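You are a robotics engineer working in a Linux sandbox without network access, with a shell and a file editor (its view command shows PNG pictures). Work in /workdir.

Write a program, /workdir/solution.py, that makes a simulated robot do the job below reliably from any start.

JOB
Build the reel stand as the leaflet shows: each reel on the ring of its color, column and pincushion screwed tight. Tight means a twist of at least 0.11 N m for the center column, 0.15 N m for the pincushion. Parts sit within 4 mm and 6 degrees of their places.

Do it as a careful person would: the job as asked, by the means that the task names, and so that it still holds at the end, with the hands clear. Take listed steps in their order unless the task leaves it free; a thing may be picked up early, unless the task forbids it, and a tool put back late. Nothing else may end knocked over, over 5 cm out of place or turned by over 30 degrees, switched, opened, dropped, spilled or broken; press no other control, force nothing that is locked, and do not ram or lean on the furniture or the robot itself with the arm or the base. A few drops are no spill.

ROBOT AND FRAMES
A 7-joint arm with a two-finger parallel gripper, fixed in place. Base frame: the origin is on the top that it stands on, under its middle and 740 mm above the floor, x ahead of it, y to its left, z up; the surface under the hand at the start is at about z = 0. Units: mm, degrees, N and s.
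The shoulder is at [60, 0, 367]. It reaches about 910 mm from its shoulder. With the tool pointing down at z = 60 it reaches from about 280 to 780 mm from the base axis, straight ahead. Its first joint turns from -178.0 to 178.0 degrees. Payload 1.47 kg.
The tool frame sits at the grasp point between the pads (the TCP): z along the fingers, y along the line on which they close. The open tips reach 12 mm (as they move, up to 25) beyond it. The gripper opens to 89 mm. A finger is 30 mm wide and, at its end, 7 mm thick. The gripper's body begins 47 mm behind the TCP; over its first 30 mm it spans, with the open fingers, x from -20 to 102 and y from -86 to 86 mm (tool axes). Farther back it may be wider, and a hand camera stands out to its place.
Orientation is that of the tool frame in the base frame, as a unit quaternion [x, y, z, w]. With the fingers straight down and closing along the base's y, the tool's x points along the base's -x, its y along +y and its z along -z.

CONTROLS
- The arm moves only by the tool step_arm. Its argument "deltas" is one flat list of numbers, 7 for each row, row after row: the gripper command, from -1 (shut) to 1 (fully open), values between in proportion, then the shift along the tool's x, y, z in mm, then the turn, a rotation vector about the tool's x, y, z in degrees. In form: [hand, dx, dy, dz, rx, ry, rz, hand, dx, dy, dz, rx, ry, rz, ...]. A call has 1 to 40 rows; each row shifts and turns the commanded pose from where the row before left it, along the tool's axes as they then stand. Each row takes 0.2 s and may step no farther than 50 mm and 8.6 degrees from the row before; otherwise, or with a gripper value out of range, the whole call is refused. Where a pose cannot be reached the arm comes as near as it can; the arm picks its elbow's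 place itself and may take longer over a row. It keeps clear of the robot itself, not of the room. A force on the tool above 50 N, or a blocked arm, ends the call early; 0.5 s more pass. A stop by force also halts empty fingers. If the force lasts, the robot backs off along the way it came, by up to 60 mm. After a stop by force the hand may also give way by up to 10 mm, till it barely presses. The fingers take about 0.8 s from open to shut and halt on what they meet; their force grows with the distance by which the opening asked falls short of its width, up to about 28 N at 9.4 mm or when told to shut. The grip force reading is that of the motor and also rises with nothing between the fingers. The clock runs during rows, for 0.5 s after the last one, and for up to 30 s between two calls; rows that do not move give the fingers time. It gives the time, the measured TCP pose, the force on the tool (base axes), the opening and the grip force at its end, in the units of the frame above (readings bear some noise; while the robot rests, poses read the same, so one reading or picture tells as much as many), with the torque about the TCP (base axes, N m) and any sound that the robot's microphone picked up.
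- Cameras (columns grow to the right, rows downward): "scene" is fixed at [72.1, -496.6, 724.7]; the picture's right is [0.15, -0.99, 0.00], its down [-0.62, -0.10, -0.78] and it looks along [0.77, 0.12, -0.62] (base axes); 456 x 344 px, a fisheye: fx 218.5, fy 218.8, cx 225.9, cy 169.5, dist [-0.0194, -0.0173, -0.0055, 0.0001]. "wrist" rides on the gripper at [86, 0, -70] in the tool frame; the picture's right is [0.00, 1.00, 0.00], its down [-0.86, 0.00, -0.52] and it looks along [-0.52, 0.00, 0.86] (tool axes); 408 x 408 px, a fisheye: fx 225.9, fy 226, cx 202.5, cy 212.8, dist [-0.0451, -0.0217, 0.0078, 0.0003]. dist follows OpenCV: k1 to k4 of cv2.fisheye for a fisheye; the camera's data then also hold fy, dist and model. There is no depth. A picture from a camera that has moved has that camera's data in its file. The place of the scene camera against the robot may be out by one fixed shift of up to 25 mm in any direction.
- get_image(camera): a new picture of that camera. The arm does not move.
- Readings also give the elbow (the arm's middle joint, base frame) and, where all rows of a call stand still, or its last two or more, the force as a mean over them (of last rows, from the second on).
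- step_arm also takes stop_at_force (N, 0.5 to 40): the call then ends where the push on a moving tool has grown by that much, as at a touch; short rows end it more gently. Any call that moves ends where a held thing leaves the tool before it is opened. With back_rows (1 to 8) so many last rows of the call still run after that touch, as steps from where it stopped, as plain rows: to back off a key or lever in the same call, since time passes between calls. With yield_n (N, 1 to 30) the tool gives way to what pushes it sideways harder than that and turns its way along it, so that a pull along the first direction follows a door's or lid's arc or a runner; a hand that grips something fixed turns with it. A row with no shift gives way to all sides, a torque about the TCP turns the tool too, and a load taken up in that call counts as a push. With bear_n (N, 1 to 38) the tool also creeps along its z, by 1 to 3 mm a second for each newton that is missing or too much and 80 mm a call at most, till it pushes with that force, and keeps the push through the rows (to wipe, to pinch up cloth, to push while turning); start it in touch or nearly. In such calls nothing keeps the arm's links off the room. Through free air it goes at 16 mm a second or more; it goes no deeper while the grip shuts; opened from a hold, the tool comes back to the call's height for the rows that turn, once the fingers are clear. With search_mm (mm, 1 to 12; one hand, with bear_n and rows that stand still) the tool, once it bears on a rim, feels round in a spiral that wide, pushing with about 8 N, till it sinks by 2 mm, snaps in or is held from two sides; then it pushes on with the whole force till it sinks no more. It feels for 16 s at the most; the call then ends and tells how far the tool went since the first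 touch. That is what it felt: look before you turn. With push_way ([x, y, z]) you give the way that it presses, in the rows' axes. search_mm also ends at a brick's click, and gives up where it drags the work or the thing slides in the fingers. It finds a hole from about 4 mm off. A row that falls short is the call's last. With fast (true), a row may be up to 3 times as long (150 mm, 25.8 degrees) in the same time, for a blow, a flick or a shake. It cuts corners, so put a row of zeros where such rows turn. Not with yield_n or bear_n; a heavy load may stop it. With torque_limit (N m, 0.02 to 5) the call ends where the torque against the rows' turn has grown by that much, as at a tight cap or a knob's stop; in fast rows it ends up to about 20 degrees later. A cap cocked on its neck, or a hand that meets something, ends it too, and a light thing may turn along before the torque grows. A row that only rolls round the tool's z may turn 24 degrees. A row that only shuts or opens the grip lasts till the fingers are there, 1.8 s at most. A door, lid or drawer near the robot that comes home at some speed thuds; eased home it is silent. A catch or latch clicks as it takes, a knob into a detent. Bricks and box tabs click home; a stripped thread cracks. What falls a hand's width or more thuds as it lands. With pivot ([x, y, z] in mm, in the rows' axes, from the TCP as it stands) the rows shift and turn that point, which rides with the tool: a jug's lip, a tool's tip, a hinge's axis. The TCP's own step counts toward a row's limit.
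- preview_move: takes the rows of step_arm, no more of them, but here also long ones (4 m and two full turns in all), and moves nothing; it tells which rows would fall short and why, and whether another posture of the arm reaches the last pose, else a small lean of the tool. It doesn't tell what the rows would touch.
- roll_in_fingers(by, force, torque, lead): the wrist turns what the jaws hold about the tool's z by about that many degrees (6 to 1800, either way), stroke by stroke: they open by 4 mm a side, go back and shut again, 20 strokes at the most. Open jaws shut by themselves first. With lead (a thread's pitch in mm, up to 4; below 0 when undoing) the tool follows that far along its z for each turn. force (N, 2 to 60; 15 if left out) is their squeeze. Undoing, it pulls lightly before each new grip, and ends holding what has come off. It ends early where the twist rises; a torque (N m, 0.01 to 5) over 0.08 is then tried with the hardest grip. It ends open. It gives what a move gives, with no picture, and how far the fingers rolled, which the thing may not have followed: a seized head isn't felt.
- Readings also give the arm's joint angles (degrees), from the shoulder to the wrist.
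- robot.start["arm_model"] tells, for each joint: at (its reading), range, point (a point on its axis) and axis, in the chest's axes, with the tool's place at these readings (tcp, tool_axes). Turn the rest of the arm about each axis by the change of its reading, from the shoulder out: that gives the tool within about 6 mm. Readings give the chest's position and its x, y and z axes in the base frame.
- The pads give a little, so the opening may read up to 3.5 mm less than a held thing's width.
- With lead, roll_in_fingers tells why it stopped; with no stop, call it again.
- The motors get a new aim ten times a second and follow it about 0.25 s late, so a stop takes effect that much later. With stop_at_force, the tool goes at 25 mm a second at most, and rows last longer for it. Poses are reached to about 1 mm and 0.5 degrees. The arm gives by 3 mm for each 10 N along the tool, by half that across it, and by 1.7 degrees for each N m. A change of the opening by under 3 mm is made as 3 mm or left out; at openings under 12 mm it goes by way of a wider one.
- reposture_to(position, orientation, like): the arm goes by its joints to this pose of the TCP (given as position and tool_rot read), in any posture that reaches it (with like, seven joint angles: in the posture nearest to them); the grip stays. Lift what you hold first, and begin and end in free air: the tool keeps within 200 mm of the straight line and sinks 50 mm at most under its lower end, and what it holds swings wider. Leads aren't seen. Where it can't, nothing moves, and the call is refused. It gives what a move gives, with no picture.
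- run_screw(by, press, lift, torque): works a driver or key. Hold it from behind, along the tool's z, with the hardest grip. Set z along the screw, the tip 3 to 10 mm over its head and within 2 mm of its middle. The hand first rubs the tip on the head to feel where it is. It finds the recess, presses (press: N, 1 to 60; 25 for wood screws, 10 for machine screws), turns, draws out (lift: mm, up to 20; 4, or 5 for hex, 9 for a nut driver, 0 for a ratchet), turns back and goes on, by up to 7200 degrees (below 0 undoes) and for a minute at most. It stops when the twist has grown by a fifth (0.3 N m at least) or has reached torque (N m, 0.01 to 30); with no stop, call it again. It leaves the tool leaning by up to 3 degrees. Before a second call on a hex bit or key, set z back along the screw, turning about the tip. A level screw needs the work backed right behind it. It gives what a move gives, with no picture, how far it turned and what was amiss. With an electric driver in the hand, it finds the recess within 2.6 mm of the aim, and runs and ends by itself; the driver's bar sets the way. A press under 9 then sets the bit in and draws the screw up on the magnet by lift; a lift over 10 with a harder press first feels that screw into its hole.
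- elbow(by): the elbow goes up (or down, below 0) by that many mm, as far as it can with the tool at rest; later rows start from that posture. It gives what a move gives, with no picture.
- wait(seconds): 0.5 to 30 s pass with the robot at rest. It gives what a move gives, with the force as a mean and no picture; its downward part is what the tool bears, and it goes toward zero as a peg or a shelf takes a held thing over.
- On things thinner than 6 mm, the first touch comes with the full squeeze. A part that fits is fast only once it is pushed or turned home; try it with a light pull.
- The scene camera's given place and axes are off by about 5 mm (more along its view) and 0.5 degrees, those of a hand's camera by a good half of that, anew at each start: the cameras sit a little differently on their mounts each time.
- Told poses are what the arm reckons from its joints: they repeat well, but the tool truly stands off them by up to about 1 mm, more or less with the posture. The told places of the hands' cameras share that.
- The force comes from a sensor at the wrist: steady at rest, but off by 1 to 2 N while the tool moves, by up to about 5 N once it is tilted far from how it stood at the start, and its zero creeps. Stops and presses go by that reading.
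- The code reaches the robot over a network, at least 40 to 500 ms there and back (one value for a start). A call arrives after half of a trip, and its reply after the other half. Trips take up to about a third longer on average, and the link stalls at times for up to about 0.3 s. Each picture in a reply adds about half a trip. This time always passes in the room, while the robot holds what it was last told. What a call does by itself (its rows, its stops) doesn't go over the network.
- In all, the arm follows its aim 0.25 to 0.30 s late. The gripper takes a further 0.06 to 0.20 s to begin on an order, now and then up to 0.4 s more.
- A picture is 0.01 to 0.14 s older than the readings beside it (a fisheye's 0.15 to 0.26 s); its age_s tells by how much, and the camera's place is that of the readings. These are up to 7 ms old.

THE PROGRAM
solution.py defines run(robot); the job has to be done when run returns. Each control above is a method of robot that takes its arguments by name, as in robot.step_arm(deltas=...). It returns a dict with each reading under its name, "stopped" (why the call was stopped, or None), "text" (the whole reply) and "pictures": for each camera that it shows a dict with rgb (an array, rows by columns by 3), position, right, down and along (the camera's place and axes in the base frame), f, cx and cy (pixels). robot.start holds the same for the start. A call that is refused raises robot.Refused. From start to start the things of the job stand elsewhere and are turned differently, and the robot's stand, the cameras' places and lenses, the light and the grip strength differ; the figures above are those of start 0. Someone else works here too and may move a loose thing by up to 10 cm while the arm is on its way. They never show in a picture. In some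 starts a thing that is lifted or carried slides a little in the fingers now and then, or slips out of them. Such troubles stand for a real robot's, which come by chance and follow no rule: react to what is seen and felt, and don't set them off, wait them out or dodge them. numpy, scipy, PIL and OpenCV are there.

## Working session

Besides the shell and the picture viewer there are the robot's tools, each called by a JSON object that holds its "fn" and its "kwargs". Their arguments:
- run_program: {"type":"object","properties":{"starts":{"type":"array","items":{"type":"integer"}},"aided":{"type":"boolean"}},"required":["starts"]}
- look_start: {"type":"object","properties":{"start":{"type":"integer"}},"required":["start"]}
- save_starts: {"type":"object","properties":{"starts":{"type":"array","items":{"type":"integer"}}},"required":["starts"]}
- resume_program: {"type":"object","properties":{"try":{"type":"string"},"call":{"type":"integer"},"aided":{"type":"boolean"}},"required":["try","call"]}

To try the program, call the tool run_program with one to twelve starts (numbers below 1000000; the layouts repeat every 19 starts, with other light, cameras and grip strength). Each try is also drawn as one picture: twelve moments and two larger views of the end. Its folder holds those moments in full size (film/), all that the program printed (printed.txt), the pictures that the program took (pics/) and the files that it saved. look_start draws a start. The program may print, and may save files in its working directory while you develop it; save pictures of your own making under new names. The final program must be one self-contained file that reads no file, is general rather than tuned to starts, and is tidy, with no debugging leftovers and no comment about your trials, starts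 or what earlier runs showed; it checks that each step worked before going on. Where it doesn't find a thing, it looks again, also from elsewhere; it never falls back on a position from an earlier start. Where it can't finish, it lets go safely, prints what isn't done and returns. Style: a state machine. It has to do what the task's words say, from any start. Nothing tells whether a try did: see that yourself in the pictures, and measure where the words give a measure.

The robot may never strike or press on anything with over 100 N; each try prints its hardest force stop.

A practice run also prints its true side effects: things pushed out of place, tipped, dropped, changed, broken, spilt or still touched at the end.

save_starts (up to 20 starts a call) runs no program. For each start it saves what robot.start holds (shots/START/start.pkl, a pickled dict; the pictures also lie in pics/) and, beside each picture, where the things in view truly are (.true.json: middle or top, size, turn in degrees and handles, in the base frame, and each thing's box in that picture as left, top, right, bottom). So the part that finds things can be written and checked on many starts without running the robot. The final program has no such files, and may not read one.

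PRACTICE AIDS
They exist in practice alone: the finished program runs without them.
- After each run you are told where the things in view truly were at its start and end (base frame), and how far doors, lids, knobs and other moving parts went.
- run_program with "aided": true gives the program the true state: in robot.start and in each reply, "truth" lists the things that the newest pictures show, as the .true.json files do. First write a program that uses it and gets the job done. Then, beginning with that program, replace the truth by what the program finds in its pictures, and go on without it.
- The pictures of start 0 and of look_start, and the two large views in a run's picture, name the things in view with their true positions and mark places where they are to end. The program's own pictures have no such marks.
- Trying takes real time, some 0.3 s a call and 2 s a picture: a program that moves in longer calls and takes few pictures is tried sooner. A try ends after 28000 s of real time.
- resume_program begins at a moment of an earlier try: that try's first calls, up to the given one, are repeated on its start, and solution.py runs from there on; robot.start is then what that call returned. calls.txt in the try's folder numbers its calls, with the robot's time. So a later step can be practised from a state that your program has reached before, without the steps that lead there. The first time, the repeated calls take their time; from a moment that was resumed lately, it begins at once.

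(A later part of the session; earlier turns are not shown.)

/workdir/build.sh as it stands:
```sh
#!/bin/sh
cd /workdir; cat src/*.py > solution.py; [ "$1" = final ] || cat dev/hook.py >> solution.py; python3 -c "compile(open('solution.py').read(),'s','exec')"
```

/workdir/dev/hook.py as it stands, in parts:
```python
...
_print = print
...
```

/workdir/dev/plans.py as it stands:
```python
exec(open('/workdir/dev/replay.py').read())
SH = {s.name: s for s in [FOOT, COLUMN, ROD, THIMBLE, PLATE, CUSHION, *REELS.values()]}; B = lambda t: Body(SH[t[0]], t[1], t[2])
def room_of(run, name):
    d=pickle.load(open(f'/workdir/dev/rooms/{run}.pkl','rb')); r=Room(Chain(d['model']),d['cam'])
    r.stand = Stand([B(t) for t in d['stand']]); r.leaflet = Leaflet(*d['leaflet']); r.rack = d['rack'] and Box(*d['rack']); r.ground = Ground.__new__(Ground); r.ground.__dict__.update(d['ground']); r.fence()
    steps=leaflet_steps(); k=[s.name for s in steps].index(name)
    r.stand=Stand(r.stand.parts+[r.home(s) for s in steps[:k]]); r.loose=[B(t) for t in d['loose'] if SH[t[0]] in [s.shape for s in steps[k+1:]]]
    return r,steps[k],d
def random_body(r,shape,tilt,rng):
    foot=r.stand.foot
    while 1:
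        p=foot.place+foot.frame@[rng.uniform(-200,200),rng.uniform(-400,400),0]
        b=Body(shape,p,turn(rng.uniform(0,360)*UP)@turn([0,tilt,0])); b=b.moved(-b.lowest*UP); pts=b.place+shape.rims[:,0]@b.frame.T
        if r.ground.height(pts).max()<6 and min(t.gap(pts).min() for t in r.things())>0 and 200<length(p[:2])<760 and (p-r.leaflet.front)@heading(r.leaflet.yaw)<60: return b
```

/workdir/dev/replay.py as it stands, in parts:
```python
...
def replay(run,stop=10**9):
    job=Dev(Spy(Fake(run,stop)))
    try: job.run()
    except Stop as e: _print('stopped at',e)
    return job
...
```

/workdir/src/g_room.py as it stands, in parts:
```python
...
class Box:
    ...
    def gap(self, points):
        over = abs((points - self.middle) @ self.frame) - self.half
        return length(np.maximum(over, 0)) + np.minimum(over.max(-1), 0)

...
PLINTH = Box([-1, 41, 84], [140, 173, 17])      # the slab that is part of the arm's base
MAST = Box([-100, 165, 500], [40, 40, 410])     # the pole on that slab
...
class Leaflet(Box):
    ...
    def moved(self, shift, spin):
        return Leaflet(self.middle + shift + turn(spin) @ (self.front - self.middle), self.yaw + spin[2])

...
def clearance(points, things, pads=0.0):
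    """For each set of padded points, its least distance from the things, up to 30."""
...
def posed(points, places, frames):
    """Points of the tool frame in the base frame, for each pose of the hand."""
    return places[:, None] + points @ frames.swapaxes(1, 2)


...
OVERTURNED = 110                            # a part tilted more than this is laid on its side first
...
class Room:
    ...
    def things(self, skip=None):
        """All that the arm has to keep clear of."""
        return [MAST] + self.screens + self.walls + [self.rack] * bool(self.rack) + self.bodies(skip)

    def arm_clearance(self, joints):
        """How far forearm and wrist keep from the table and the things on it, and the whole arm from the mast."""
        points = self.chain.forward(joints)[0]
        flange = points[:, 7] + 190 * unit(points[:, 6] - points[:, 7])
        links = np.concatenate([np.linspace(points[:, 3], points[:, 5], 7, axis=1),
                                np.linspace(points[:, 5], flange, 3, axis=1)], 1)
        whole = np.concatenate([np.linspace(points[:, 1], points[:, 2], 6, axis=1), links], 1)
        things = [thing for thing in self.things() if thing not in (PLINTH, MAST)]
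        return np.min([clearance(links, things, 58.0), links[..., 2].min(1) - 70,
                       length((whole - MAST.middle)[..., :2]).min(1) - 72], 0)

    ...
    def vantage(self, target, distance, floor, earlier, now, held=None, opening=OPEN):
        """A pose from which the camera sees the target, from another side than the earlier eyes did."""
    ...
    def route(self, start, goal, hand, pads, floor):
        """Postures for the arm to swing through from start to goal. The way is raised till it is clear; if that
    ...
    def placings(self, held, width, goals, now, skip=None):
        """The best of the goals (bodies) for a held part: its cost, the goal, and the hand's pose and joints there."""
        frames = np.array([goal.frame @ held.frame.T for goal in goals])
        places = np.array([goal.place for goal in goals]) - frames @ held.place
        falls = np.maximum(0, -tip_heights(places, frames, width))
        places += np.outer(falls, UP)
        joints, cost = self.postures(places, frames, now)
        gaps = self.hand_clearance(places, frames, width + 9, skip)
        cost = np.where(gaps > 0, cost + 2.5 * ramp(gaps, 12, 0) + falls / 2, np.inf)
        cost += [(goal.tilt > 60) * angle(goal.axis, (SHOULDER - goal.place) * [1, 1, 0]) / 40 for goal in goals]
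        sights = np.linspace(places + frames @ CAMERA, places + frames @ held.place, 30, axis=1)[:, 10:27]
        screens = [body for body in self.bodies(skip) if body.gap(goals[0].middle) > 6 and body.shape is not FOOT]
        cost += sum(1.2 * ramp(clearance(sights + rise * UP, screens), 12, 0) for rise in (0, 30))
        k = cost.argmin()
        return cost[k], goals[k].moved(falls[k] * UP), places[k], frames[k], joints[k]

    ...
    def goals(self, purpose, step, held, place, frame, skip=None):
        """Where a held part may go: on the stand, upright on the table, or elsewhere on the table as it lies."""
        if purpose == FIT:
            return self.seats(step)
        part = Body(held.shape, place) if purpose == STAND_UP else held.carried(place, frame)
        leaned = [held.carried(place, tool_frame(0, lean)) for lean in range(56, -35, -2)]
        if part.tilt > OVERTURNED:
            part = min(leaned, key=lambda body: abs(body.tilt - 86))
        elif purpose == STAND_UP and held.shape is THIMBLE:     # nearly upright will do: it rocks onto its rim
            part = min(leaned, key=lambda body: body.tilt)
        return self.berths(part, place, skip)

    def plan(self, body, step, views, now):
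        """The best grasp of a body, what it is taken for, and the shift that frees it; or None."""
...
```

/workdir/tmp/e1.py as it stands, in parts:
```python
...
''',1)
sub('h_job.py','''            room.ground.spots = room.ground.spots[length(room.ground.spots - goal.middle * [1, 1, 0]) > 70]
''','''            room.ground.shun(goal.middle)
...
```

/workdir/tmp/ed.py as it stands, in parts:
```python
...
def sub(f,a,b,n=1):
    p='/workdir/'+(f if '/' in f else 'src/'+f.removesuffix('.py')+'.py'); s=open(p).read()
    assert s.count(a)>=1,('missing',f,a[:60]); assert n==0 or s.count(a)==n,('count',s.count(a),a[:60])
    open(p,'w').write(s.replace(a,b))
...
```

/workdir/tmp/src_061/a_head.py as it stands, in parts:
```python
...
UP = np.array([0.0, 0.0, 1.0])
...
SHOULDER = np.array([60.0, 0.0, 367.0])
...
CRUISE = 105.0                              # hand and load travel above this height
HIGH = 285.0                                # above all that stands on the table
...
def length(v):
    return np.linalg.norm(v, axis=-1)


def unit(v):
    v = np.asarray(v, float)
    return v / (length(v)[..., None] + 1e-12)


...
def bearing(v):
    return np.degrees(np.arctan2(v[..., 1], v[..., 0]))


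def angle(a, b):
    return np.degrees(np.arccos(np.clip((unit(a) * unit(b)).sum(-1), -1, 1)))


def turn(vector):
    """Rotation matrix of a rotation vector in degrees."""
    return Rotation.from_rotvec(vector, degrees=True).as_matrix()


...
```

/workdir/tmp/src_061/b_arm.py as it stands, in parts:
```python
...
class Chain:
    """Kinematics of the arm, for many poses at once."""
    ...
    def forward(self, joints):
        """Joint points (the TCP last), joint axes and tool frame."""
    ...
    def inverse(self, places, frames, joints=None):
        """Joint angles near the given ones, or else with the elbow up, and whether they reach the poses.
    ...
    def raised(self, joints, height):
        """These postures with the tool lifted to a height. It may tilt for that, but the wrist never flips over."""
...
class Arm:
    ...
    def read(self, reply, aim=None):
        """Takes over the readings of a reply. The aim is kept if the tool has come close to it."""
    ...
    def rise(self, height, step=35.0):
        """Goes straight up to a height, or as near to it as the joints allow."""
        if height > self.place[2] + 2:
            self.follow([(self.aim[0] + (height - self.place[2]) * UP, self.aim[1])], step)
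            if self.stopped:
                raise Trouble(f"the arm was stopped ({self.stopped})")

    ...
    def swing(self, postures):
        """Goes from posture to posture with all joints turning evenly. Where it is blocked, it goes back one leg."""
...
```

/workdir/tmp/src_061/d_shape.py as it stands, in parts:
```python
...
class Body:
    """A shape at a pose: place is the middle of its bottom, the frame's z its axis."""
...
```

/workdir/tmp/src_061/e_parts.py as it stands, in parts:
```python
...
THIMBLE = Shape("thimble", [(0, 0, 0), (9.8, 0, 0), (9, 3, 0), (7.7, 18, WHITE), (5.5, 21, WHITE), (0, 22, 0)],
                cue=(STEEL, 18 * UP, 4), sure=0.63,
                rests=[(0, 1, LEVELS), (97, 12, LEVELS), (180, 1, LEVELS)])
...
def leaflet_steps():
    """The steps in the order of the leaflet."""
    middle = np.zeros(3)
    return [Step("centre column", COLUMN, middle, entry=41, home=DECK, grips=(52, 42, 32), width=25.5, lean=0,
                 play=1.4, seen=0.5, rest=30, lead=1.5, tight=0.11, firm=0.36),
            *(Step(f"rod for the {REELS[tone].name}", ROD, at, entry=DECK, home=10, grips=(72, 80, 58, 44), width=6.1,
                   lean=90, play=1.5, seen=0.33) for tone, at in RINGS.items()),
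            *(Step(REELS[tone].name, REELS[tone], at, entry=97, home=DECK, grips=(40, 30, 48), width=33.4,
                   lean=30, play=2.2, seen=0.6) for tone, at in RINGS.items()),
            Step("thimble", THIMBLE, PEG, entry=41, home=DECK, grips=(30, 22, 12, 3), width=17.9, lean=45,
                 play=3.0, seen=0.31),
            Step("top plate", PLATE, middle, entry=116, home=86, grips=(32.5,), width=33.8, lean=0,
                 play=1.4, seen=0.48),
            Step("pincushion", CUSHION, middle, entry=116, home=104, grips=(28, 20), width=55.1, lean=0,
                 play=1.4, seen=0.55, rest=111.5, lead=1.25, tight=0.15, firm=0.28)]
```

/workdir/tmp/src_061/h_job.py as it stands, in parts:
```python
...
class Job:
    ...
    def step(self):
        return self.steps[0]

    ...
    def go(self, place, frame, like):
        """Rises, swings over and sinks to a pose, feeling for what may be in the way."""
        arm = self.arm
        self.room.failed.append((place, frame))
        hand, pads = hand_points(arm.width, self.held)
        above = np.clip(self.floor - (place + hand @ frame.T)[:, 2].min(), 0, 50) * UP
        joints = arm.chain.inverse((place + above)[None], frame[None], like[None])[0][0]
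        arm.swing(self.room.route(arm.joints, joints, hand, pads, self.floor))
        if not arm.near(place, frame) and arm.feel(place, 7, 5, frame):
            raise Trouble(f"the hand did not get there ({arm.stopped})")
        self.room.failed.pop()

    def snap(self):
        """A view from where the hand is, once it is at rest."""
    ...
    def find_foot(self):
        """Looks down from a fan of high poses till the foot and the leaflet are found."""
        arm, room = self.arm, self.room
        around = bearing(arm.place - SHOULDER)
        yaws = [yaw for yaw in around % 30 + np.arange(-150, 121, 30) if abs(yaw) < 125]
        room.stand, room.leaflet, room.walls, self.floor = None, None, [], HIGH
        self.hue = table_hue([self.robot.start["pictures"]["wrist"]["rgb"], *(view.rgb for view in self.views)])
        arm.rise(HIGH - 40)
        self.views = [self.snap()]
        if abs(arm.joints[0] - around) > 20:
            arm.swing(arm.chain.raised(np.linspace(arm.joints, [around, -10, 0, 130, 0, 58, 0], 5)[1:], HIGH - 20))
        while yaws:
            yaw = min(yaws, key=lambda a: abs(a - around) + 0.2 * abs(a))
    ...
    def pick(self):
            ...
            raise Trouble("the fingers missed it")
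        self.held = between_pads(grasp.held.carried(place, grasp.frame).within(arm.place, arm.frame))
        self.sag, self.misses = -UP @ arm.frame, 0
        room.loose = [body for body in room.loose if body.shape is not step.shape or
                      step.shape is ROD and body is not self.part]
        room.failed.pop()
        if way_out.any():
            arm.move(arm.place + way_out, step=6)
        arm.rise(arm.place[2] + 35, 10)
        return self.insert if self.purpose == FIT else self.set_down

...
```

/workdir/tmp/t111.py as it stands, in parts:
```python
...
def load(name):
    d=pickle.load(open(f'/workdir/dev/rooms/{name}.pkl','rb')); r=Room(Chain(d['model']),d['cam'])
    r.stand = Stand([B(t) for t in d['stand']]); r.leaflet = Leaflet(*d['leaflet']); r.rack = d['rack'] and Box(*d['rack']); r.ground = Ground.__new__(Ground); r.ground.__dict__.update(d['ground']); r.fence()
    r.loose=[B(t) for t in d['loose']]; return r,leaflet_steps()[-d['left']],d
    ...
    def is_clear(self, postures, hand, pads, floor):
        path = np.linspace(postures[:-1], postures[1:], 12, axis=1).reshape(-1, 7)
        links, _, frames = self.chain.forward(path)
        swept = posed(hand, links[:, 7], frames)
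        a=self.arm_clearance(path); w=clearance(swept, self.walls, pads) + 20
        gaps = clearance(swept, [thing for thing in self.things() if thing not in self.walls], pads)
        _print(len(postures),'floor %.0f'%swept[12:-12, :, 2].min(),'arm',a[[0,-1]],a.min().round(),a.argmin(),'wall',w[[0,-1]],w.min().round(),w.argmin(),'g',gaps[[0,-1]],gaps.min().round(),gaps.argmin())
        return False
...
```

```bash
cd /workdir; export OMP_NUM_THREADS=1; cat > tmp/t114.py <<'E'
__name__='x'
exec(open('/workdir/tmp/t111.py').read())
cases=pickle.load(open('/workdir/tmp/routes1.pkl','rb'))+pickle.load(open('/workdir/tmp/routes2.pkl','rb'))
def world(c):
    run,name,pose,present=c[:4]
    if run.endswith('606'):
        r,_,d=load(run); step=[s for s in leaflet_steps() if s.name==name][0]
    else: r,step,d=room_of(run,name)
    if present: r.loose.append(Body(step.shape,*pose))
    return r
def stages(corners):
    legs=[np.linspace(a,b,int((abs(b-a)/[45,45,45,45,90,50,150]).max())+2)[1:] for a,b in zip(corners,corners[1:])]
    return np.vstack([corners[:1],*legs])
def tryway(r,way,ceiling,start,goal,hand,pads):
    low,high=np.sort(r.chain.forward(np.array([start,goal]))[0][:,7,2])
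    for height in np.arange(low,ceiling or max(high,HIGH)+60,20):
        postures=np.vstack([start,r.chain.raised(way,height),goal])
        if r.is_clear(postures,hand,pads,CRUISE): return round(height)
if __name__=='x' and len(sys.argv)==1:
  hard=[]
  for k,c in enumerate(cases):
    r=world(c); start,goal,hand,pads=c[4:]; direct=stages([start,goal])
    if tryway(r,direct,0,start,goal,hand,pads) is not None: continue
    res=[]
    for posture in ([0.0,-27,0,160,0,47,0],[0.0,0,0,155,0,25,0]):
        dr=np.tile(posture,(len(direct),1)); dr[:,[0,6]]=np.clip(direct[:,[0,6]]+direct[:,[2,4]],-160,160)
        res.append(tryway(r,np.vstack([start,dr,goal]),520,start,goal,hand,pads))
        res.append(tryway(r,stages([start,dr[0],dr[-1],goal]),520,start,goal,hand,pads))
    _print(k,c[0],c[1],c[3],start.round(),goal.round(),res); hard.append(k)
  pickle.dump(hard,open('/workdir/tmp/hard.pkl','wb'))
E
time python3 tmp/t114.py | cut -c1-200 | sed 's/\. / /g; s/  */ /g'
```

```text
33 059_start166 rod for the blue reel False [ 34 52 5 88 14 81 -161.] [ 12 -5 5 156 40 65 25.] [None, None, None, None]
51 059_start165 rod for the blue reel False [-21 7 -5 169 -47 32 -7.] [ 23 49 -44 176 15 -76 47.] [None, None, None, 245]
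65 059_start169 centre column False [-87 1 2 176 67 11 -76.] [41 47 5 84 9 50 -9.] [None, None, 285, 285]
82 061_start185_606 rod for the blue reel True [ 42 13 3 140 8 24 -63.] [ 25 50 6 85 16 86 -157.] [None, None, None, None]
83 061_start185_606 rod for the blue reel False [ 27 51 6 92 17 78 -158.] [ 12 -6 4 157 41 65 26.] [None, None, None, None]
109 059_start163 rod for the blue reel False [ 40 14 3 155 7 41 4.] [ -38 14 8 139 35 80 -161.] [None, None, None, None]
147 059_start166 rod for the blue reel False [ 86 12 -5 157 -14 25 -14.] [ 97 41 -7 100 -12 30 -125.] [None, None, None, None]
169 061_start185_606 rod for the blue reel False [ 98 13 -5 156 -16 25 -16.] [ 98 40 -7 101 -13 29 -124.] [None, None, None, None]
182 059_start166 rod for the blue reel True [ 52 33 3 107 5 40 -89.] [ 23 43 16 101 42 55 -131.] [None, None, None, None]
183 059_start166 rod for the blue reel False [ 26 49 17 100 44 49 -133.] [ 9 -9 5 165 51 58 27.] [None, None, None, None]
198 060_start176 rod for the blue reel True [-30 -4 2 159 -4 45 -5.] [-115 53 100 173 105 -55 -128.] [None, None, None, None]
199 060_start176 rod for the blue reel False [ -96 42 75 176 79 -41 -107.] [ 33 35 1 107 -1 38 0.] [None, None, None, None]
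235 059_start166 rod for the blue reel False [-25 11 -1 166 2 3 -46.] [ 36 34 1 107 -1 38 0.] [None, None, None, None]
295 060_start174 centre column False [-29 48 22 142 -22 -43 -26.] [ 42 37 1 102 -4 86 -3.] [None, None, None, None]
335 059_start160 rod for the blue reel False [-84 5 13 169 18 20 11.] [ -92 31 14 127 54 82 -156.] [None, None, None, None]
354 059_start163 centre column True [ 11 -4 2 158 -3 45 -4.] [-71 35 101 168 116 -39 -28.] [None, None, None, None]
355 059_start163 centre column False [-36 18 67 175 82 -17 10.] [ 3 31 1 113 -1 36 0.] [None, None, None, None]
359 061_start185_606 rod for the blue reel False [ 45 60 4 69 10 78 -157.] [ -5 -3 7 162 53 72 19.] [None, None, None, None]
371 060_start176 rod for the blue reel False [-103 11 5 161 14 37 6.] [ 19 37 14 106 32 44 62.] [None, None, None, None]
378 060_start174 rod for the blue reel True [-11 14 3 139 7 24 -55.] [-98 50 58 162 -10 -23 -71.] [None, None, None, None]
379 060_start174 rod for the blue reel False [-84 59 49 155 -7 -30 -75.] [-35 -1 6 156 44 61 25.] [None, None, None, None]
516 059_start166 rod for the blue reel True [ 50 27 3 117 6 36 -92.] [-26 54 61 143 4 -8 -83.] [None, None, None, None]
517 059_start166 rod for the blue reel False [-15 62 54 137 4 -13 -85.] [ 9 -10 5 165 52 58 27.] [None, None, None, None]
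609 059_start166 rod for the blue reel False [ 75 63 5 63 13 79 -149.] [ -5 -2 7 161 52 72 19.] [225, 225, 225, 225]
617 059_start166 blue reel False [ 84 18 1 148 -0 44 1.] [ 65 42 18 101 32 32 83.] [345, 345, 345, 345]
650 059_start166 rod for the blue reel True [ 26 -0 2 159 13 19 -64.] [ -3 29 63 176 59 -57 -10.] [None, None, None, None]
651 059_start166 rod for the blue reel False [ 69 34 -19 174 15 -48 35.] [ -6 -5 6 164 55 71 19.] [None, None, None, None]
673 061_start185_606 rod for the blue reel False [-46 6 -13 169 -24 19 -14.] [ 64 28 -13 123 -13 19 -124.] [144, 144, 144, 144]
715 059_start160 rod for the blue reel False [-77 5 -1 170 -2 21 -1.] [ -90 34 13 121 50 85 -155.] [None, None, None, None]
823 059_start165 rod for the blue reel False [-99 14 -2 156 -12 40 -5.] [ 34 61 -49 175 14 -73 62.] [None, None, None, None]
909 059_start164 pincushion False [-48 59 -3 74 -16 85 -37.] [-125 33 1 159 3 -56 0.] [149, 149, 169, 169]
911 061_start185_606 rod for the blue reel False [-35 6 -12 168 -22 20 -13.] [ 64 28 -13 123 -13 19 -124.] [144, 144, 144, 144]
925 061_start185_606 rod for the blue reel False [ 74 65 7 62 17 75 -138.] [ -6 -4 7 163 53 72 19.] [None, None, None, 225]
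929 059_start166 pincushion False [-47 14 15 161 2 2 132.] [ 49 33 1 108 -1 44 0.] [143, 143, 143, 143]
947 059_start160 rod for the blue reel False [-33 14 6 155 19 39 10.] [ 36 62 -49 175 14 -72 64.] [None, 445, None, None]
994 060_start176 thimble True [-33 -20 2 171 -1 37 -10.] [-85 -53 74 176 66 60 -36.] [None, None, None, None]
1139 060_start172 rod for the blue reel False [ 23 1 3 179 50 15 -0.] [ -38 34 12 120 46 87 -156.] [None, None, None, None]
real	3m26.420s
user	3m1.658s
sys	0m23.755s
```

```bash
cd /workdir; export OMP_NUM_THREADS=1; cat > tmp/t115.py <<'E'
import sys; sys.argv.append('x')
exec(open('/workdir/tmp/t114.py').read())
def why(self, postures, hand, pads, floor):
    path = np.linspace(postures[:-1], postures[1:], 12, axis=1).reshape(-1, 7)
    links, _, frames = self.chain.forward(path); swept = posed(hand, links[:, 7], frames); s=''
    if swept[12:-12, :, 2].min() < floor: s+='F'
    a=self.arm_clearance(path)
    if a.min() < min(a[0]-4,a[-1]-4,5):
        i=a.argmin(); pts=links[i]; L=np.linspace(pts[3],pts[5],7); 
        t=min([t for t in self.things() if t not in (PLINTH,MAST)],key=lambda t:t.gap(L).min())
        s+='A'+(('cam','back','shelf','side','side')[self.walls.index(t)] if t in self.walls else type(t).__name__[:4] if t.gap(L).min()<64 else 'oth')+'%d'%a.min()
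    a=clearance(swept, self.walls, pads) + 20
    if a.min() < min(a[0]-4,a[-1]-4,5): s+='W%d'%a.min()
    gaps = clearance(swept, [thing for thing in self.things() if thing not in self.walls], pads)
    first, last = np.minimum([gaps[0] - 3, gaps[-1] - 3], 14)
    if not gaps[:12].min() > first: s+='1'
    if not gaps[-12:].min() > last: s+='L'
    if not gaps[12:-12].min() > max(min(first, last), 8): s+='M'
    return s
for k in pickle.load(open('/workdir/tmp/hard.pkl','rb')):
    c=cases[k]; r=world(c); start,goal,hand,pads=c[4:]; direct=stages([start,goal]); P=r.chain.forward(np.array([start,goal]))[0][:,7]
    _print(k,P.round().astype(int).tolist(),[why(r,np.vstack([start,r.chain.raised(direct,h),goal]),hand,pads,CRUISE) for h in (120,150,180,220,280)])
E
python3 tmp/t115.py | tr -d "'," | cut -c1-200
```

```text
33 [[360 331 64] [230 179 177]] [FAshelf-3M FAshelf-3M Ashelf-6M Ashelf-15 Ashelf-34]
51 [[185 -120 65] [329 -239 177]] [FM FM FM FM FM]
65 [[47 -175 65] [487 467 115]] [F1M 1 1 1 ]
82 [[358 306 126] [419 302 111]] [FAshelf2 Ashelf-2 Ashelf-9 Ashelf-19 Ashelf-41]
83 [[388 301 64] [228 178 177]] [FAshelf-8M FAshelf-9M Ashelf-14M Ashelf-19 Ashelf-40]
109 [[201 156 65] [329 -1 185]] [F1M F1 F1 1 1]
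147 [[114 264 64] [71 629 114]] [F1M 1 1 1 1]
169 [[65 274 64] [65 623 114]] [F1M 1 1 Acam01 Acam-461]
182 [[372 467 126] [409 431 111]] [F FAshelf-3 Ashelf-3 Ashelf-12 Ashelf-24]
183 [[387 453 64] [225 174 163]] [FAshelf-1M FAshelf-1M Ashelf-4 Ashelf-8 Ashelf-22]
198 [[263 -119 129] [191 -93 121]] [FM FM FM F FAshelf-5]
199 [[191 -93 61] [525 308 111]] [F1M F1M F1M F1M F1M]
235 [[311 -122 61] [510 330 111]] [FAshelf-7M Ashelf-6M Ashelf-14M Ashelf-21M Ashelf-49M]
295 [[556 56 65] [352 248 137]] [FAshelf0M FAshelf0M Ashelf0 Ashelf0 Ashelf1]
335 [[132 -191 64] [324 -276 177]] [F1M F1 1 1 1]
354 [[295 47 129] [230 31 122]] [F FAshelf-29 FAshelf-61 FAshelf-63 FAshelf-59]
355 [[230 31 62] [594 35 112]] [FAshelf-41M Ashelf-60 Ashelf-57 Ashelf-59 Ashelf-54]
359 [[393 444 65] [222 171 185]] [FAshelf-11M Ashelf-12M Ashelf-13 Ashelf-17 Ashelf-38]
371 [[63 -181 65] [481 365 115]] [F1M 1 1 1 Ashelf-51]
378 [[494 -53 126] [448 -77 111]] [FAshelf-1 FAshelf-1 FAshelf-4 FAshelf-6 Ashelf-9]
379 [[476 -63 64] [321 -1 163]] [FAshelf-12 FAshelf-12 FAshelf-14 FAshelf-15 FAshelf-16]
516 [[363 422 126] [371 372 111]] [FAshelf-23 FAshelf-25 FAshelf-25 Ashelf-25 Ashelf-24]
517 [[369 404 64] [224 174 163]] [FAshelf-24M FAshelf-23 FAshelf-22 FAshelf-22 Ashelf-22]
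609 [[112 577 65] [224 172 185]] [FM FM FM Ashelf-1 Ashelf-18]
617 [[76 240 65] [104 621 115]] [F1M 1 1 1 1]
650 [[357 156 126] [297 144 119]] [F FAshelf-20 FAshelf-20LM FAshelf-17LM FAshelf-19LM]
651 [[320 146 65] [222 171 185]] [F FM F F1 F1]
673 [[158 -185 64] [409 410 114]] [FM M M Ashelf-19M Ashelf-25]
715 [[100 -193 64] [326 -278 177]] [F1M F1 1 1 1]
823 [[0 -196 65] [330 -239 163]] [F1M F1M F1M F1M FM]
909 [[322 -432 69] [-196 -356 113]] [FAshelf4M FM M M Acam-26]
911 [[197 -161 64] [409 410 114]] [FM M M Ashelf4M Ashelf-23]
925 [[97 603 65] [221 171 185]] [FM FM FM Ashelf-1 Ashelf-18]
929 [[339 -157 63] [406 406 113]] [FAshelf-2M Ashelf-5M Ashelf-9M Ashelf-17M Ashelf-40]
947 [[272 -65 65] [329 -238 163]] [FM FM FM FM FAside-8M]
994 [[252 -118 145] [206 -100 123]] [FAshelf-1 Ashelf-3 Ashelf-20 Ashelf-48 Ashelf-68]
1139 [[187 54 59] [431 34 177]] [F1 F1 1 1 Aside-101]
```

```bash
cd /workdir; for b in 04 05; do for d in runs/${b}*; do if [ -f $d/solution.py ] && ! grep -q "^DROPS = dict\|^RESUME = " $d/solution.py; then f=$d/log.txt; [ -f $f ] || f=$d/printed.txt; echo "$(basename $d) $(grep -h 'slipped\|left the tool' $f | grep -v '^   stop' | cut -d: -f1 | sed 's/## //' | tr '\n' ';')"; fi; done; done | awk '{n++; if (NF>1) print} END {print n" runs"}'
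```

```text
042_start90 centre column;
042_start96 centre column;
048_start105 red reel;blue reel;
049_start113 centre column;
049_start114 red reel;
049_start117 top plate;
049_start125 centre column;rod for the red reel;green reel;
050_start122 centre column;centre column;centre column;red reel;
050_start123 green reel;top plate;
050_start124 blue reel;
050_start126 green reel;
050_start127 centre column;green reel;
050_start130 red reel;
050_start131 green reel;
053_start134 centre column;
053_start135 rod for the blue reel;
053_start147 centre column;blue reel;
053_start148 top plate;
053_start150 centre column;
054_start1001 green reel;
054_start1002 thimble;
054_start1004 rod for the red reel;green reel;
056_start1002 [374.1, 316.9, 179.6] [45.2, 26.9, 1.3, 104.8, -2.6, 74.5, -3.5] 0.0 the held thing left the tool; the commanded pose is now the measured one;
72 runs
```

```bash
cd /workdir; export OMP_NUM_THREADS=1; cat > tmp/t116.py <<'E'
import sys; sys.argv.append('x')
exec(open('/workdir/tmp/t114.py').read())
hard=pickle.load(open('/workdir/tmp/hard.pkl','rb'))
for k in hard[int(sys.argv[1])::2]:
    c=cases[k]; r=world(c); start,goal,hand,pads=c[4:]
    pts,_,fr=r.chain.forward(start[None])
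    if not c[3] and PLINTH.gap(pts[0,7])<150: start=r.chain.inverse(pts[:,7]+60*UP,fr,start[None])[0][0]
    direct=stages([start,goal]); res=[tryway(r,direct,0,start,goal,hand,pads)]
    if res[0] is None:
      for posture in ([0.0,-27,0,160,0,47,0],[0.0,0,0,155,0,25,0]):
        for out in (0,25,50):
            ends=np.array([start,goal]); side=np.sign(ends[:,0]); ends[:,0]=np.clip(ends[:,0]+out*side*(ends[:,1]>25),-120,100)
            dr=np.tile(posture,(2,1)); dr[:,[0,6]]=np.clip(ends[:,[0,6]]+ends[:,[2,4]],-160,160)
            res.append(tryway(r,stages([start,ends[0],dr[0],dr[1],ends[1],goal]),460,start,goal,hand,pads))
    _print(k,c[1][:5],res)
E
python3 tmp/t116.py 0 > tmp/o0 & python3 tmp/t116.py 1 > tmp/o1; wait; cat tmp/o0 tmp/o1 | sort -n | sed 's/None/-/g; s/,//g'
```

```text
33 rod f [- - 184 184 - - -]
51 rod f [- - - - 245 245 245]
65 centr [- - - - - - -]
82 rod f [- - 151 151 - 151 151]
83 rod f [- - - - - - -]
109 rod f [205]
147 rod f [154]
169 rod f [154]
182 rod f [- - - - - - -]
183 rod f [- - - - - - -]
198 rod f [- - - - - - -]
199 rod f [231]
235 rod f [- - 141 141 - - -]
295 centr [- - - - - - -]
335 rod f [184]
354 centr [- - - - - - -]
355 centr [- - - - - - -]
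359 rod f [- - 225 - - 225 -]
371 rod f [155]
378 rod f [- - - - - - -]
379 rod f [- - - - - - -]
516 rod f [- - - - - - -]
517 rod f [- - - - - - -]
609 rod f [- 225 - - 225 225 225]
617 blue  [155]
650 rod f [- - - - - - -]
651 rod f [- - - - - - -]
673 rod f [- 134 134 134 154 154 154]
715 rod f [184]
823 rod f [- - - - - - -]
909 pincu [- 149 - - 169 - -]
911 rod f [- 134 134 134 154 154 154]
925 rod f [- - - - 225 - -]
929 pincu [- 143 143 143 143 143 143]
947 rod f [- 445 445 445 - - -]
994 thimb [- - - - - - -]
1139 rod f [179]
```

```bash
cd /workdir; export OMP_NUM_THREADS=1; cd tmp; cp src_061/g_room.py ../src/g_room.py; cd ..; cat > tmp/t117.py <<'E'
import sys; sys.argv.append('x')
exec(open('/workdir/tmp/t114.py').read())
hard=pickle.load(open('/workdir/tmp/hard.pkl','rb'))
def ok(r,a,b,hand,pads):
    try: r.route(a,b,hand,pads,CRUISE); return True
    except Trouble: return False
for k in hard[int(sys.argv[1])::2]:
    c=cases[k]; r=world(c); start,goal,hand,pads=c[4:]
    if c[3]: continue
    pts,_,fr=r.chain.forward(start[None])
    if PLINTH.gap(pts[0,7])<150: start=r.chain.inverse(pts[:,7]+60*UP,fr,start[None])[0][0]
    if ok(r,start,goal,hand,pads): continue
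    hp=hand_points; res=[]
    hand_points=lambda *a:(hand,pads)
    r.failed=[]
    for n in range(4):
        try: p,f,j=r.vantage(pts[0,7]*[1,1,0],200,CRUISE,[],start)
        except Trouble: break
        a=ok(r,start,j,hand,pads); res.append((int(a),int(ok(r,j,goal,hand,pads)))); r.failed.append((p,f))
    hand_points=hp
    _print(k,c[1][:5],res,start.round(),goal.round())
E
python3 tmp/t117.py 0 > tmp/o0 & python3 tmp/t117.py 1 > tmp/o1; wait; cat tmp/o0 tmp/o1 | sort -n | sed 's/None/-/g; s/,//g; s/\. / /g; s/  */ /g'
```

```text
33 rod f [(1 1) (1 1) (0 1) (0 1)] [ 34 52 5 88 14 81 -161.] [ 12 -5 5 156 40 65 25.]
51 rod f [(1 0) (1 0) (1 0) (1 0)] [-21 -14 -0 172 -31 47 -22.] [ 23 49 -44 176 15 -76 47.]
65 centr [(1 1) (1 1) (1 1) (1 1)] [-158 -84 83 177 85 95 -79.] [41 47 5 84 9 50 -9.]
83 rod f [(0 1) (0 1) (0 1) (0 1)] [ 27 51 6 92 17 78 -158.] [ 12 -6 4 157 41 65 26.]
183 rod f [(0 1) (0 1) (0 1) (0 1)] [ 26 49 17 100 44 49 -133.] [ 9 -9 5 165 51 58 27.]
235 rod f [(1 1) (1 1) (1 1) (1 1)] [-25 11 -1 166 2 3 -46.] [ 36 34 1 107 -1 38 0.]
295 centr [(0 1) (0 1) (0 1) (0 1)] [-29 48 22 142 -22 -43 -26.] [ 42 37 1 102 -4 86 -3.]
355 centr [(1 1) (1 1) (0 1) (0 1)] [-73 27 102 166 124 -33 -36.] [ 3 31 1 113 -1 36 0.]
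359 rod f [(1 1) (1 1) (1 1) (1 1)] [ 45 60 4 69 10 78 -157.] [ -5 -3 7 162 53 72 19.]
379 rod f [(0 1) (0 1) (0 1) (0 1)] [-84 59 49 155 -7 -30 -75.] [-35 -1 6 156 44 61 25.]
517 rod f [(0 1) (0 1) (0 1) (0 1)] [-15 62 54 137 4 -13 -85.] [ 9 -10 5 165 52 58 27.]
651 rod f [(0 1) (0 1) (0 1) (0 1)] [ 69 34 -19 174 15 -48 35.] [ -6 -5 6 164 55 71 19.]
823 rod f [(1 0) (1 0) (1 0) (1 0)] [-99 -1 -1 157 -10 53 -8.] [ 34 61 -49 175 14 -73 62.]
925 rod f [(1 0) (1 0) (1 0) (1 0)] [ 74 65 7 62 17 75 -138.] [ -6 -4 7 163 53 72 19.]
947 rod f [(1 0) (1 0) (1 0) (1 0)] [-33 1 6 156 16 52 13.] [ 36 62 -49 175 14 -72 64.]
```

```bash
cd /workdir; export OMP_NUM_THREADS=1; cat > tmp/t118.py <<'E'
exec(open('/workdir/dev/replay.py').read())
rows=[]
for f in sorted(glob.glob('/workdir/runs/05[5-9]*/rec.pkl')+glob.glob('/workdir/runs/06*/rec.pkl')+glob.glob('/workdir/runs/04*/rec.pkl')):
    s,rec=pickle.load(open(f,'rb'))
    if 'arm_model' not in s: continue
    ch=Chain(s['arm_model']); R=[(n,r) for n,r in rec if not isinstance(r,str) and 'joint angles' in r]
    if not R: continue
    J=np.array([r['joint angles'] for n,r in R]); p=ch.forward(J)[0]
    flange = p[:, 7] + 190 * unit(p[:, 6] - p[:, 7])
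    links = np.concatenate([np.linspace(p[:, 3], p[:, 5], 7, axis=1), np.linspace(p[:, 5], flange, 3, axis=1)], 1)
    g=PLINTH.gap(links).min(1); col=length((links[:,3:]-SHOULDER)[...,:2]).min(1)
    for k,(n,r) in enumerate(R):
        body="robot's body" in (r['stopped'] or '')
        if body or g[k]<90: rows.append((f.split('/')[-2],n[:4],int(body),round(g[k]),round(col[k]),J[k].round().astype(int).tolist(),p[k,5].round().astype(int).tolist()))
seen=set()
for r in sorted(rows,key=lambda r:r[3]):
    key=(r[0],r[1],r[2],r[3]//8)
    if key not in seen: seen.add(key); _print(*r)
E
python3 tmp/t118.py | tr -d ',' | head -60
```

```text
061_start187 step 0 39 208 [80 56 0 147 2 -75 1] [98 205 140]
059_start168 step 0 40 219 [86 56 -3 146 -4 -73 1] [89 217 141]
061_start187 step 0 40 209 [80 56 0 147 2 -75 1] [98 205 141]
061_start187 step 0 49 197 [78 55 1 150 2 -77 0] [94 194 150]
059_start168 step 0 50 208 [78 54 4 149 -3 -74 -6] [80 207 151]
042_start100 step 0 55 182 [68 67 -14 146 27 -82 7] [193 124 113]
061_start186 step 0 55 261 [82 57 4 138 1 -71 -4] [72 260 131]
042_start91 step 0 58 245 [89 53 3 143 1 -61 -3] [46 245 150]
059_start168 step 0 59 272 [98 66 -26 134 -24 -77 31] [180 250 124]
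061_start184 step 0 59 185 [-73 56 10 152 -16 -75 -20] [160 -156 150]
061_start187 step 0 62 254 [86 54 4 141 2 -60 -4] [55 254 148]
059_start168 step 0 68 243 [98 61 -28 144 -27 -82 29] [183 209 153]
061_start178 step 0 70 178 [39 56 2 152 1 -74 -2] [191 121 148]
061_start187 step 0 70 169 [80 51 0 157 2 -80 1] [89 166 171]
060_start172 step 0 73 118 [-51 56 -1 163 -8 -78 -6] [132 -93 174]
061_start187 step 0 73 165 [74 51 2 158 -3 -80 -3] [98 161 174]
059_start168 step 0 76 175 [80 49 2 157 -4 -78 -4] [80 174 177]
061_start184 step 0 77 152 [-74 51 8 160 -18 -78 -20] [133 -133 178]
042_start100 repo 0 80 183 [69 56 -17 154 25 -79 5] [192 127 161]
042_start91 step 0 81 213 [88 46 4 152 1 -64 -4] [47 212 182]
061_start187 step 0 81 224 [86 46 4 150 2 -62 -3] [55 224 181]
061_start179 step 0 83 146 [-40 51 0 161 2 -77 2] [170 -96 178]
049_start110 step 0 84 269 [99 51 -2 139 8 -54 -25] [25 274 160]
061_start178 step 0 86 148 [39 50 2 161 1 -76 -2] [168 100 182]
049_start110 step 0 88 199 [5 106 54 147 -7 -47 -75] [35 246 183]
061_start186 step 0 88 293 [82 63 4 127 1 -66 -4] [76 302 105]
061_start184 step 0 89 186 [-74 48 11 156 -16 -71 -18] [158 -158 184]
042_start91 step 0 90 245 [89 45 4 148 1 -58 -3] [46 245 185]
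```

```bash
cd /workdir/tmp; export OMP_NUM_THREADS=1; python3 - <<'E'
from ed import *
sub('g_room.py','''        return np.min([clearance(links, things, 58.0), links[..., 2].min(1) - 70,
''','''        return np.min([clearance(links, things, 58.0), clearance(links, [PLINTH], 42.0) + 0, links[..., 2].min(1) - 70,
'''.replace(' + 0',''),1)
sub('g_room.py','''"""How far forearm and wrist keep from the table and the things on it, and the whole arm from the mast."""''','''"""How far forearm and wrist keep from table, plinth and things, and the whole arm from the mast."""''',1)
sub('g_room.py','''            part = min(leaned, key=lambda body: abs(body.tilt - 86))
''','''            part = min(leaned, key=lambda body: abs(body.tilt - (102 if held.shape is THIMBLE else 86)))
''',1)
sub('g_room.py','''        cost += [(goal.tilt > 60) * angle(goal.axis, (SHOULDER - goal.place) * [1, 1, 0]) / 40 for goal in goals]
''','''        cost += [(goal.tilt > 60) * angle(goal.axis, (SHOULDER - goal.place) * [1, 1, 0]) / 40
                 + max(0, goal.tilt - OVERTURNED) / 2 for goal in goals]
''',1)
sub('h_job.py','''        arm = self.arm
        self.room.failed.append((place, frame))
''','''        arm, room = self.arm, self.room
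        room.failed.append((place, frame))
''',1)
sub('h_job.py','''        arm.swing(self.room.route(arm.joints, joints, hand, pads, self.floor))
''','''        try:
            way = room.route(arm.joints, joints, hand, pads, self.floor)
        except Trouble:                     # more ways are open from a posture that looks down on this place
            via = room.vantage(arm.place * [1, 1, 0], 200, self.floor, [], arm.joints, self.held, arm.width)[2]
            way = np.vstack([room.route(*leg, hand, pads, self.floor) for leg in ((arm.joints, via), (via, joints))])
        arm.swing(way)
''',1)
sub('h_job.py','''        self.room.failed.pop()

    def snap''','''        room.failed.pop()

    def snap''',1)
sub('h_job.py','''        arm.rise(arm.place[2] + 35, 10)
        return self.insert if''','''        arm.rise(arm.place[2] + (95 if PLINTH.gap(arm.place) < 150 else 35), 10)
        return self.insert if''',1)
E
cd ..; cat > tmp/t119.py <<'E'
exec(open('/workdir/dev/plans.py').read())
clutter=lambda views,points: np.zeros(len(points)); rng=np.random.default_rng(1)
for run in (160,161,163,164,165,166,167,169):
    r,step,d=room_of(f'059_start{run}','thimble'); out=[]
    for _ in range(2):
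        b=random_body(r,THIMBLE,180,rng); step.pickups=0; p=r.plan(b,step,[],d['joints'])
        if not p: out.append(None); continue
        g=p[0]; c,goal,place,*_=r.placings(g.held,step.width,r.goals(p[1],step,g.held,g.place,g.frame),d['joints']); step.pickups=1
        o=[p[1],float(g.lean),round(goal.tilt),round(goal.lowest,1),round(length(goal.middle[:2]))]
        goal=Body(THIMBLE,goal.place,turn(bearing(goal.axis)*UP)@turn([0,97,0])); goal=goal.moved(-goal.lowest*UP); q=r.plan(goal,step,[],d['joints'])
        out.append((o,q and (q[1],float(q[0].lean))))
    _print(run,out)
E
python3 tmp/t119.py | sed 's/np.float64//g'
```

```text
160 [([2, -150.0, 116, (10.3), 569], (0, -45.0)), ([2, 165.0, 109, (10.7), 621], (0, -45.0))]
161 [([2, -150.0, 116, (10.3), 629], (0, -45.0)), ([2, 165.0, 109, (10.7), 614], (0, -45.0))]
163 [([2, 165.0, 109, (10.6), 679], (2, 90.0)), ([2, -150.0, 116, (10.3), 538], (0, -45.0))]
164 [([2, -150.0, 116, (10.3), 549], (0, -45.0)), ([2, 165.0, 109, (10.7), 621], (0, -45.0))]
165 [([2, -150.0, 116, (10.3), 564], (2, -90.0)), ([2, -150.0, 116, (10.3), 564], (2, -90.0))]
166 [([2, -135.0, 103, (15.8), 479], (2, -90.0)), ([2, -150.0, 116, (10.3), 511], (2, -90.0))]
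167 [None, ([2, -150.0, 116, (10.4), 503], (2, -90.0))]
169 [([2, -150.0, 116, (10.3), 601], (0, -45.0)), ([2, -135.0, 103, (15.8), 546], (0, -45.0))]
```

```bash
cd /workdir/tmp; export OMP_NUM_THREADS=1; python3 - <<'E'
from ed import *
sub('g_room.py','''max(0, goal.tilt - OVERTURNED) / 2''','''max(0, goal.tilt - 104) / 2''',1)
sub('g_room.py','''abs(body.tilt - (102 if held.shape is THIMBLE else 86))''','''abs(body.tilt - (98 if held.shape is THIMBLE else 86))''',1)
sub('e_parts.py','''grips=(30, 22, 12, 3), width=17.9, lean=45,
                 play=3.0''','''grips=(30, 22, 12, 3, -11), width=17.9,
                 lean=45, play=3.0''',1)
E
cd ..; python3 tmp/t119.py | sed 's/np.float64//g'
```

```text
160 [([2, -135.0, 101, (16.5), 569], (0, -45.0)), ([2, 150.0, 98, (15.9), 560], (0, -45.0))]
161 [([2, -135.0, 101, (16.5), 629], (0, -45.0)), ([2, 150.0, 98, (15.9), 614], (0, -45.0))]
163 [([2, 150.0, 98, (15.8), 679], (2, -90.0)), ([2, -135.0, 101, (16.6), 538], (0, -45.0))]
164 [([2, -135.0, 101, (16.5), 549], (0, -45.0)), ([2, 150.0, 98, (15.9), 621], (0, -45.0))]
165 [([2, -135.0, 101, (16.5), 564], (2, -90.0)), ([2, -135.0, 101, (16.5), 564], (2, -90.0))]
166 [([2, -135.0, 101, (16.6), 479], (2, -90.0)), ([2, 150.0, 98, (15.9), 580], (2, -90.0))]
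167 [([2, 150.0, 98, (15.5), 560], (2, -90.0)), ([2, -135.0, 101, (16.6), 503], (2, -90.0))]
169 [([2, 150.0, 98, (15.8), 607], (0, -45.0)), ([2, -135.0, 101, (16.6), 546], (0, -45.0))]
```

```bash
cd /workdir; grep -n "^  part.*tilt 1[5-8][0-9]/" runs/05[6-9]*/log.txt runs/06*/log.txt | cut -c1-120 | head -30; cat dev/resume.py
```

```text
runs/059_start160/log.txt:44:  part [ 259.6 -293.    10.5] T[-2.4  3.  -1.5] tilt 180/156
runs/059_start160/log.txt:55:  part [ 264.1 -312.5   11.5] T[ 0.1 -0.5  0.5] tilt 180/180
runs/059_start160/log.txt:65:  part [ 260.1 -291.    10.5] T[-0.9 -1.  -0.5] tilt 180/180
runs/059_start160/log.txt:76:  part [ 263.6 -310.    11. ] T[-0.4  0.   0. ] tilt 180/180
runs/059_start160/log.txt:86:  part [ 256.6 -293.    11.5] T[-0.4  0.   0.5] tilt 180/180
runs/059_start160/log.txt:97:  part [ 266.1 -311.    11. ] T[-0.9  0.   0. ] tilt 180/180
runs/059_start160/log.txt:107:  part [ 256.1 -292.    11. ] T[0.1 0.  0. ] tilt 180/180
runs/059_start160/log.txt:118:  part [ 266.6 -309.5   11.5] T[-0.4  0.5  0.5] tilt 180/180
runs/059_start160/log.txt:128:  part [ 256.1 -290.5   11. ] T[ 0.1 -0.5  0. ] tilt 180/180
runs/059_start160/log.txt:139:  part [ 268.6 -311.5   11. ] T[-0.4 -0.5  0. ] tilt 180/180
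runs/059_start161/log.txt:40:  part [ 568.3 -157.6   11.5] T[-0.7 -0.6  0.5] tilt 180/180
runs/059_start161/log.txt:53:  part [544.8 -44.5  11. ] T[-1.2 -0.5  0. ] tilt 180/180
runs/059_start161/log.txt:65:  part [566.3   2.4  10. ] T[-0.7 -0.6 -1. ] tilt 180/180
runs/059_start161/log.txt:77:  part [604.8  -1.   10.5] T[-1.2 -1.  -0.5] tilt 180/180
runs/059_start161/log.txt:108:  part [ 434.3 -279.7   10.5] T[-0.7 -0.7 -0.5] tilt 180/180
runs/059_start161/log.txt:120:  part [ 455.3 -280.2   11.5] T[-1.7 -0.2  0.5] tilt 180/180
runs/059_start161/log.txt:133:  part [ 451.8 -257.2   10. ] T[-1.2 -0.2 -1. ] tilt 180/180
runs/059_start161/log.txt:145:  part [ 448.8 -281.7   11. ] T[-1.2  0.3  0. ] tilt 180/180
runs/059_start161/log.txt:157:  part [ 453.8 -258.2   11.5] T[-1.2 -0.2  0.5] tilt 180/180
runs/059_start161/log.txt:169:  part [ 450.8 -282.2   11.5] T[-1.2 -0.2  0.5] tilt 180/180
runs/059_start161/log.txt:182:  part [ 456.3 -259.7   11.5] T[-0.7  0.3  0.5] tilt 180/180
runs/059_start161/log.txt:194:  part [ 444.8 -281.2   11. ] T[-1.2 -0.2  0. ] tilt 180/180
runs/059_start161/log.txt:206:  part [ 456.3 -262.7   11. ] T[-1.7  0.3  0. ] tilt 180/180
runs/059_start161/log.txt:218:  part [ 445.3 -285.2   10.5] T[-0.7 -0.2 -0.5] tilt 180/180
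runs/059_start165/log.txt:67:  part [ 112.1 -107.7   11. ] T[-0.9 -0.7  0. ] tilt 180/180
runs/059_start165/log.txt:78:  part [ 112.1 -108.2   10.5] T[-0.9 -1.2 -0.5] tilt 180/180
runs/059_start165/log.txt:89:  part [ 112.6 -108.2   10.5] T[-0.4 -1.2 -0.5] tilt 180/180
runs/059_start165/log.txt:100:  part [ 112.1 -107.7   10.5] T[-0.9 -0.7 -0.5] tilt 180/180
runs/059_start165/log.txt:111:  part [ 112.1 -108.2   10.5] T[-0.9 -1.2 -0.5] tilt 180/180
runs/059_start165/log.txt:122:  part [ 112.1 -107.7   11. ] T[-0.9 -0.7  0. ] tilt 180/180
"""resume.py ROOM [python that edits d]: dev build that starts from a dumped room."""
import sys,os,pickle,base64,zlib,numpy as np
d=pickle.load(open(f'/workdir/dev/rooms/{sys.argv[1]}.pkl','rb'))
if len(sys.argv)>2: exec(sys.argv[2])
os.system('/workdir/build.sh')
open('/workdir/solution.py','a').write('\nimport base64,zlib\nRESUME = pickle.loads(zlib.decompress(base64.b64decode(%r)))\n'%base64.b64encode(zlib.compress(pickle.dumps(d))))
```

```bash
cd /workdir; sed -n '36,80p' runs/059_start161/log.txt | grep -v "match" | cut -c1-170; sed -n '50,56p' runs/059_start160/log.txt | cut -c1-100
```

```text
   find thimble [(0.85, [568, -158, 12], 180), (0.17, [439, -245, 19], 0), (0.05, [552, -267, 37], 0)]
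[102 146s] pick thimble
  part [ 568.3 -157.6   11.5] T[-0.7 -0.6  0.5] tilt 180/180
  held [-15.   0.   8.] 120.20 w 20.00 purpose 2 [ 11.  63. -13.  79. -37.  79. 142.]
[115 170s] set_down thimble
  inhand [0. 0. 0.] [-0.  0. -0.] m 0.28 T[-0.8 -1.1  0.5] tilt 180/180
   REFUSED reposture_to it found no way there; nothing moved
  inhand [-0. -0.  0.] [-0. -0.  0.] m 0.26 T[-0.7 -0.8  1.3] tilt 86/86
   stop step_arm stopped in row 19: the force on the tool changed by as much as was ask [566.7 -41.4  29.8] [-0.2  0.1  0.3] [0.0, 0.01, 0.01] 20.00
  letgo [559.7 -40.9  30.8] [-5. 62.  1. 73. -1. 80.  0.]
[129 191s] locate thimble
   find thimble [(0.82, [545, -45, 11], 180), (0.19, [448, -175, 37], 0), (0.19, [511, -141, 19], 0)]
[143 207s] pick thimble
  part [544.8 -44.5  11. ] T[-1.2 -0.5  0. ] tilt 180/180
  held [-14.9   0.    7.4] 120.20 w 19.10 purpose 2 [ 21.  60. -12. 140.  24. -72.  20.]
[157 230s] set_down thimble
  inhand [-0.  0. -0.] [0. 0. 0.] m 0.24 T[-0.7 -0.3 -0.3] tilt 180/179
## SLID [ 2 -1  0] left 3
  inhand [-0.  0.  0.] [-0.  0.  0.] m 0.24 T[-1.8 -1.   1.6] tilt 86/90
   stop step_arm stopped in row 19: the force on the tool changed by as much as was ask [585.8  -0.1  29.8] [0.  0.4 0. ] [-0.03, 0.05, 0.03] 18.80
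  letgo [580.3  -0.1  31.2] [-0. 66.  1. 64. -1. 84.  0.]
[174 254s] locate thimble
   find thimble [(0.83, [566, 2, 10], 180), (0.32, [568, 115, 11], 0), (0.32, [496, 120, 11], 0)]
[188 269s] pick thimble
  part [566.3   2.4  10. ] T[-0.7 -0.6 -1. ] tilt 180/180
  held [-15.    0.    8.1] 120.00 w 19.70 purpose 2 [ -1.  60.   1. 137.   0. -77.  -1.]
[202 292s] set_down thimble
  inhand [-0. -0. -0.] [ 0. -0. -0.] m 0.24 T[-0.8 -0.7 -1.6] tilt 180/179
## SLID [2 0 0] left 3
  inhand [ 0.  0. -0.] [ 0.  0. -0.] m 0.21 T[-1.6 -1.5  1.1] tilt 86/86
   stop step_arm stopped in row 20: the force on the tool changed by as much as was ask [622.2  11.4  29.8] [-0.3  0.6  0.3] [-0.07, 0.0, 0.06] 19.70
  letgo [617.6   7.6  30.7] [ 10.  69.  -3.  60. -15.  81. -26.]
[219 315s] locate thimble
   find thimble [(0.83, [605, -1, 10], 180), (0.31, [686, 127, 11], 0), (0.17, [515, -133, 19], 0)]
[234 334s] pick thimble
  part [604.8  -1.   10.5] T[-1.2 -1.  -0.5] tilt 180/180
  held [-14.2   0.    9.2] 120.00 w 19.10 purpose 2 [ -1.  60.   1. 131.   0. -70.  -1.]
[248 357s] set_down thimble
   match refit_loose top plate 0.88
   match refit_loose centre column 0.82
  stand [ 0.  -0.2] -0.00 m 1.10 True T[-0.6 -0.2 -0.4] tilt 0/0
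   find thimble [(0.82, [264, -312, 12], 180), (0.25, [138, -299, 37], 0), (0.01, [357, -230, 37], 0
[116 204s] pick thimble
  part [ 264.1 -312.5   11.5] T[ 0.1 -0.5  0.5] tilt 180/180
## DRAG
```

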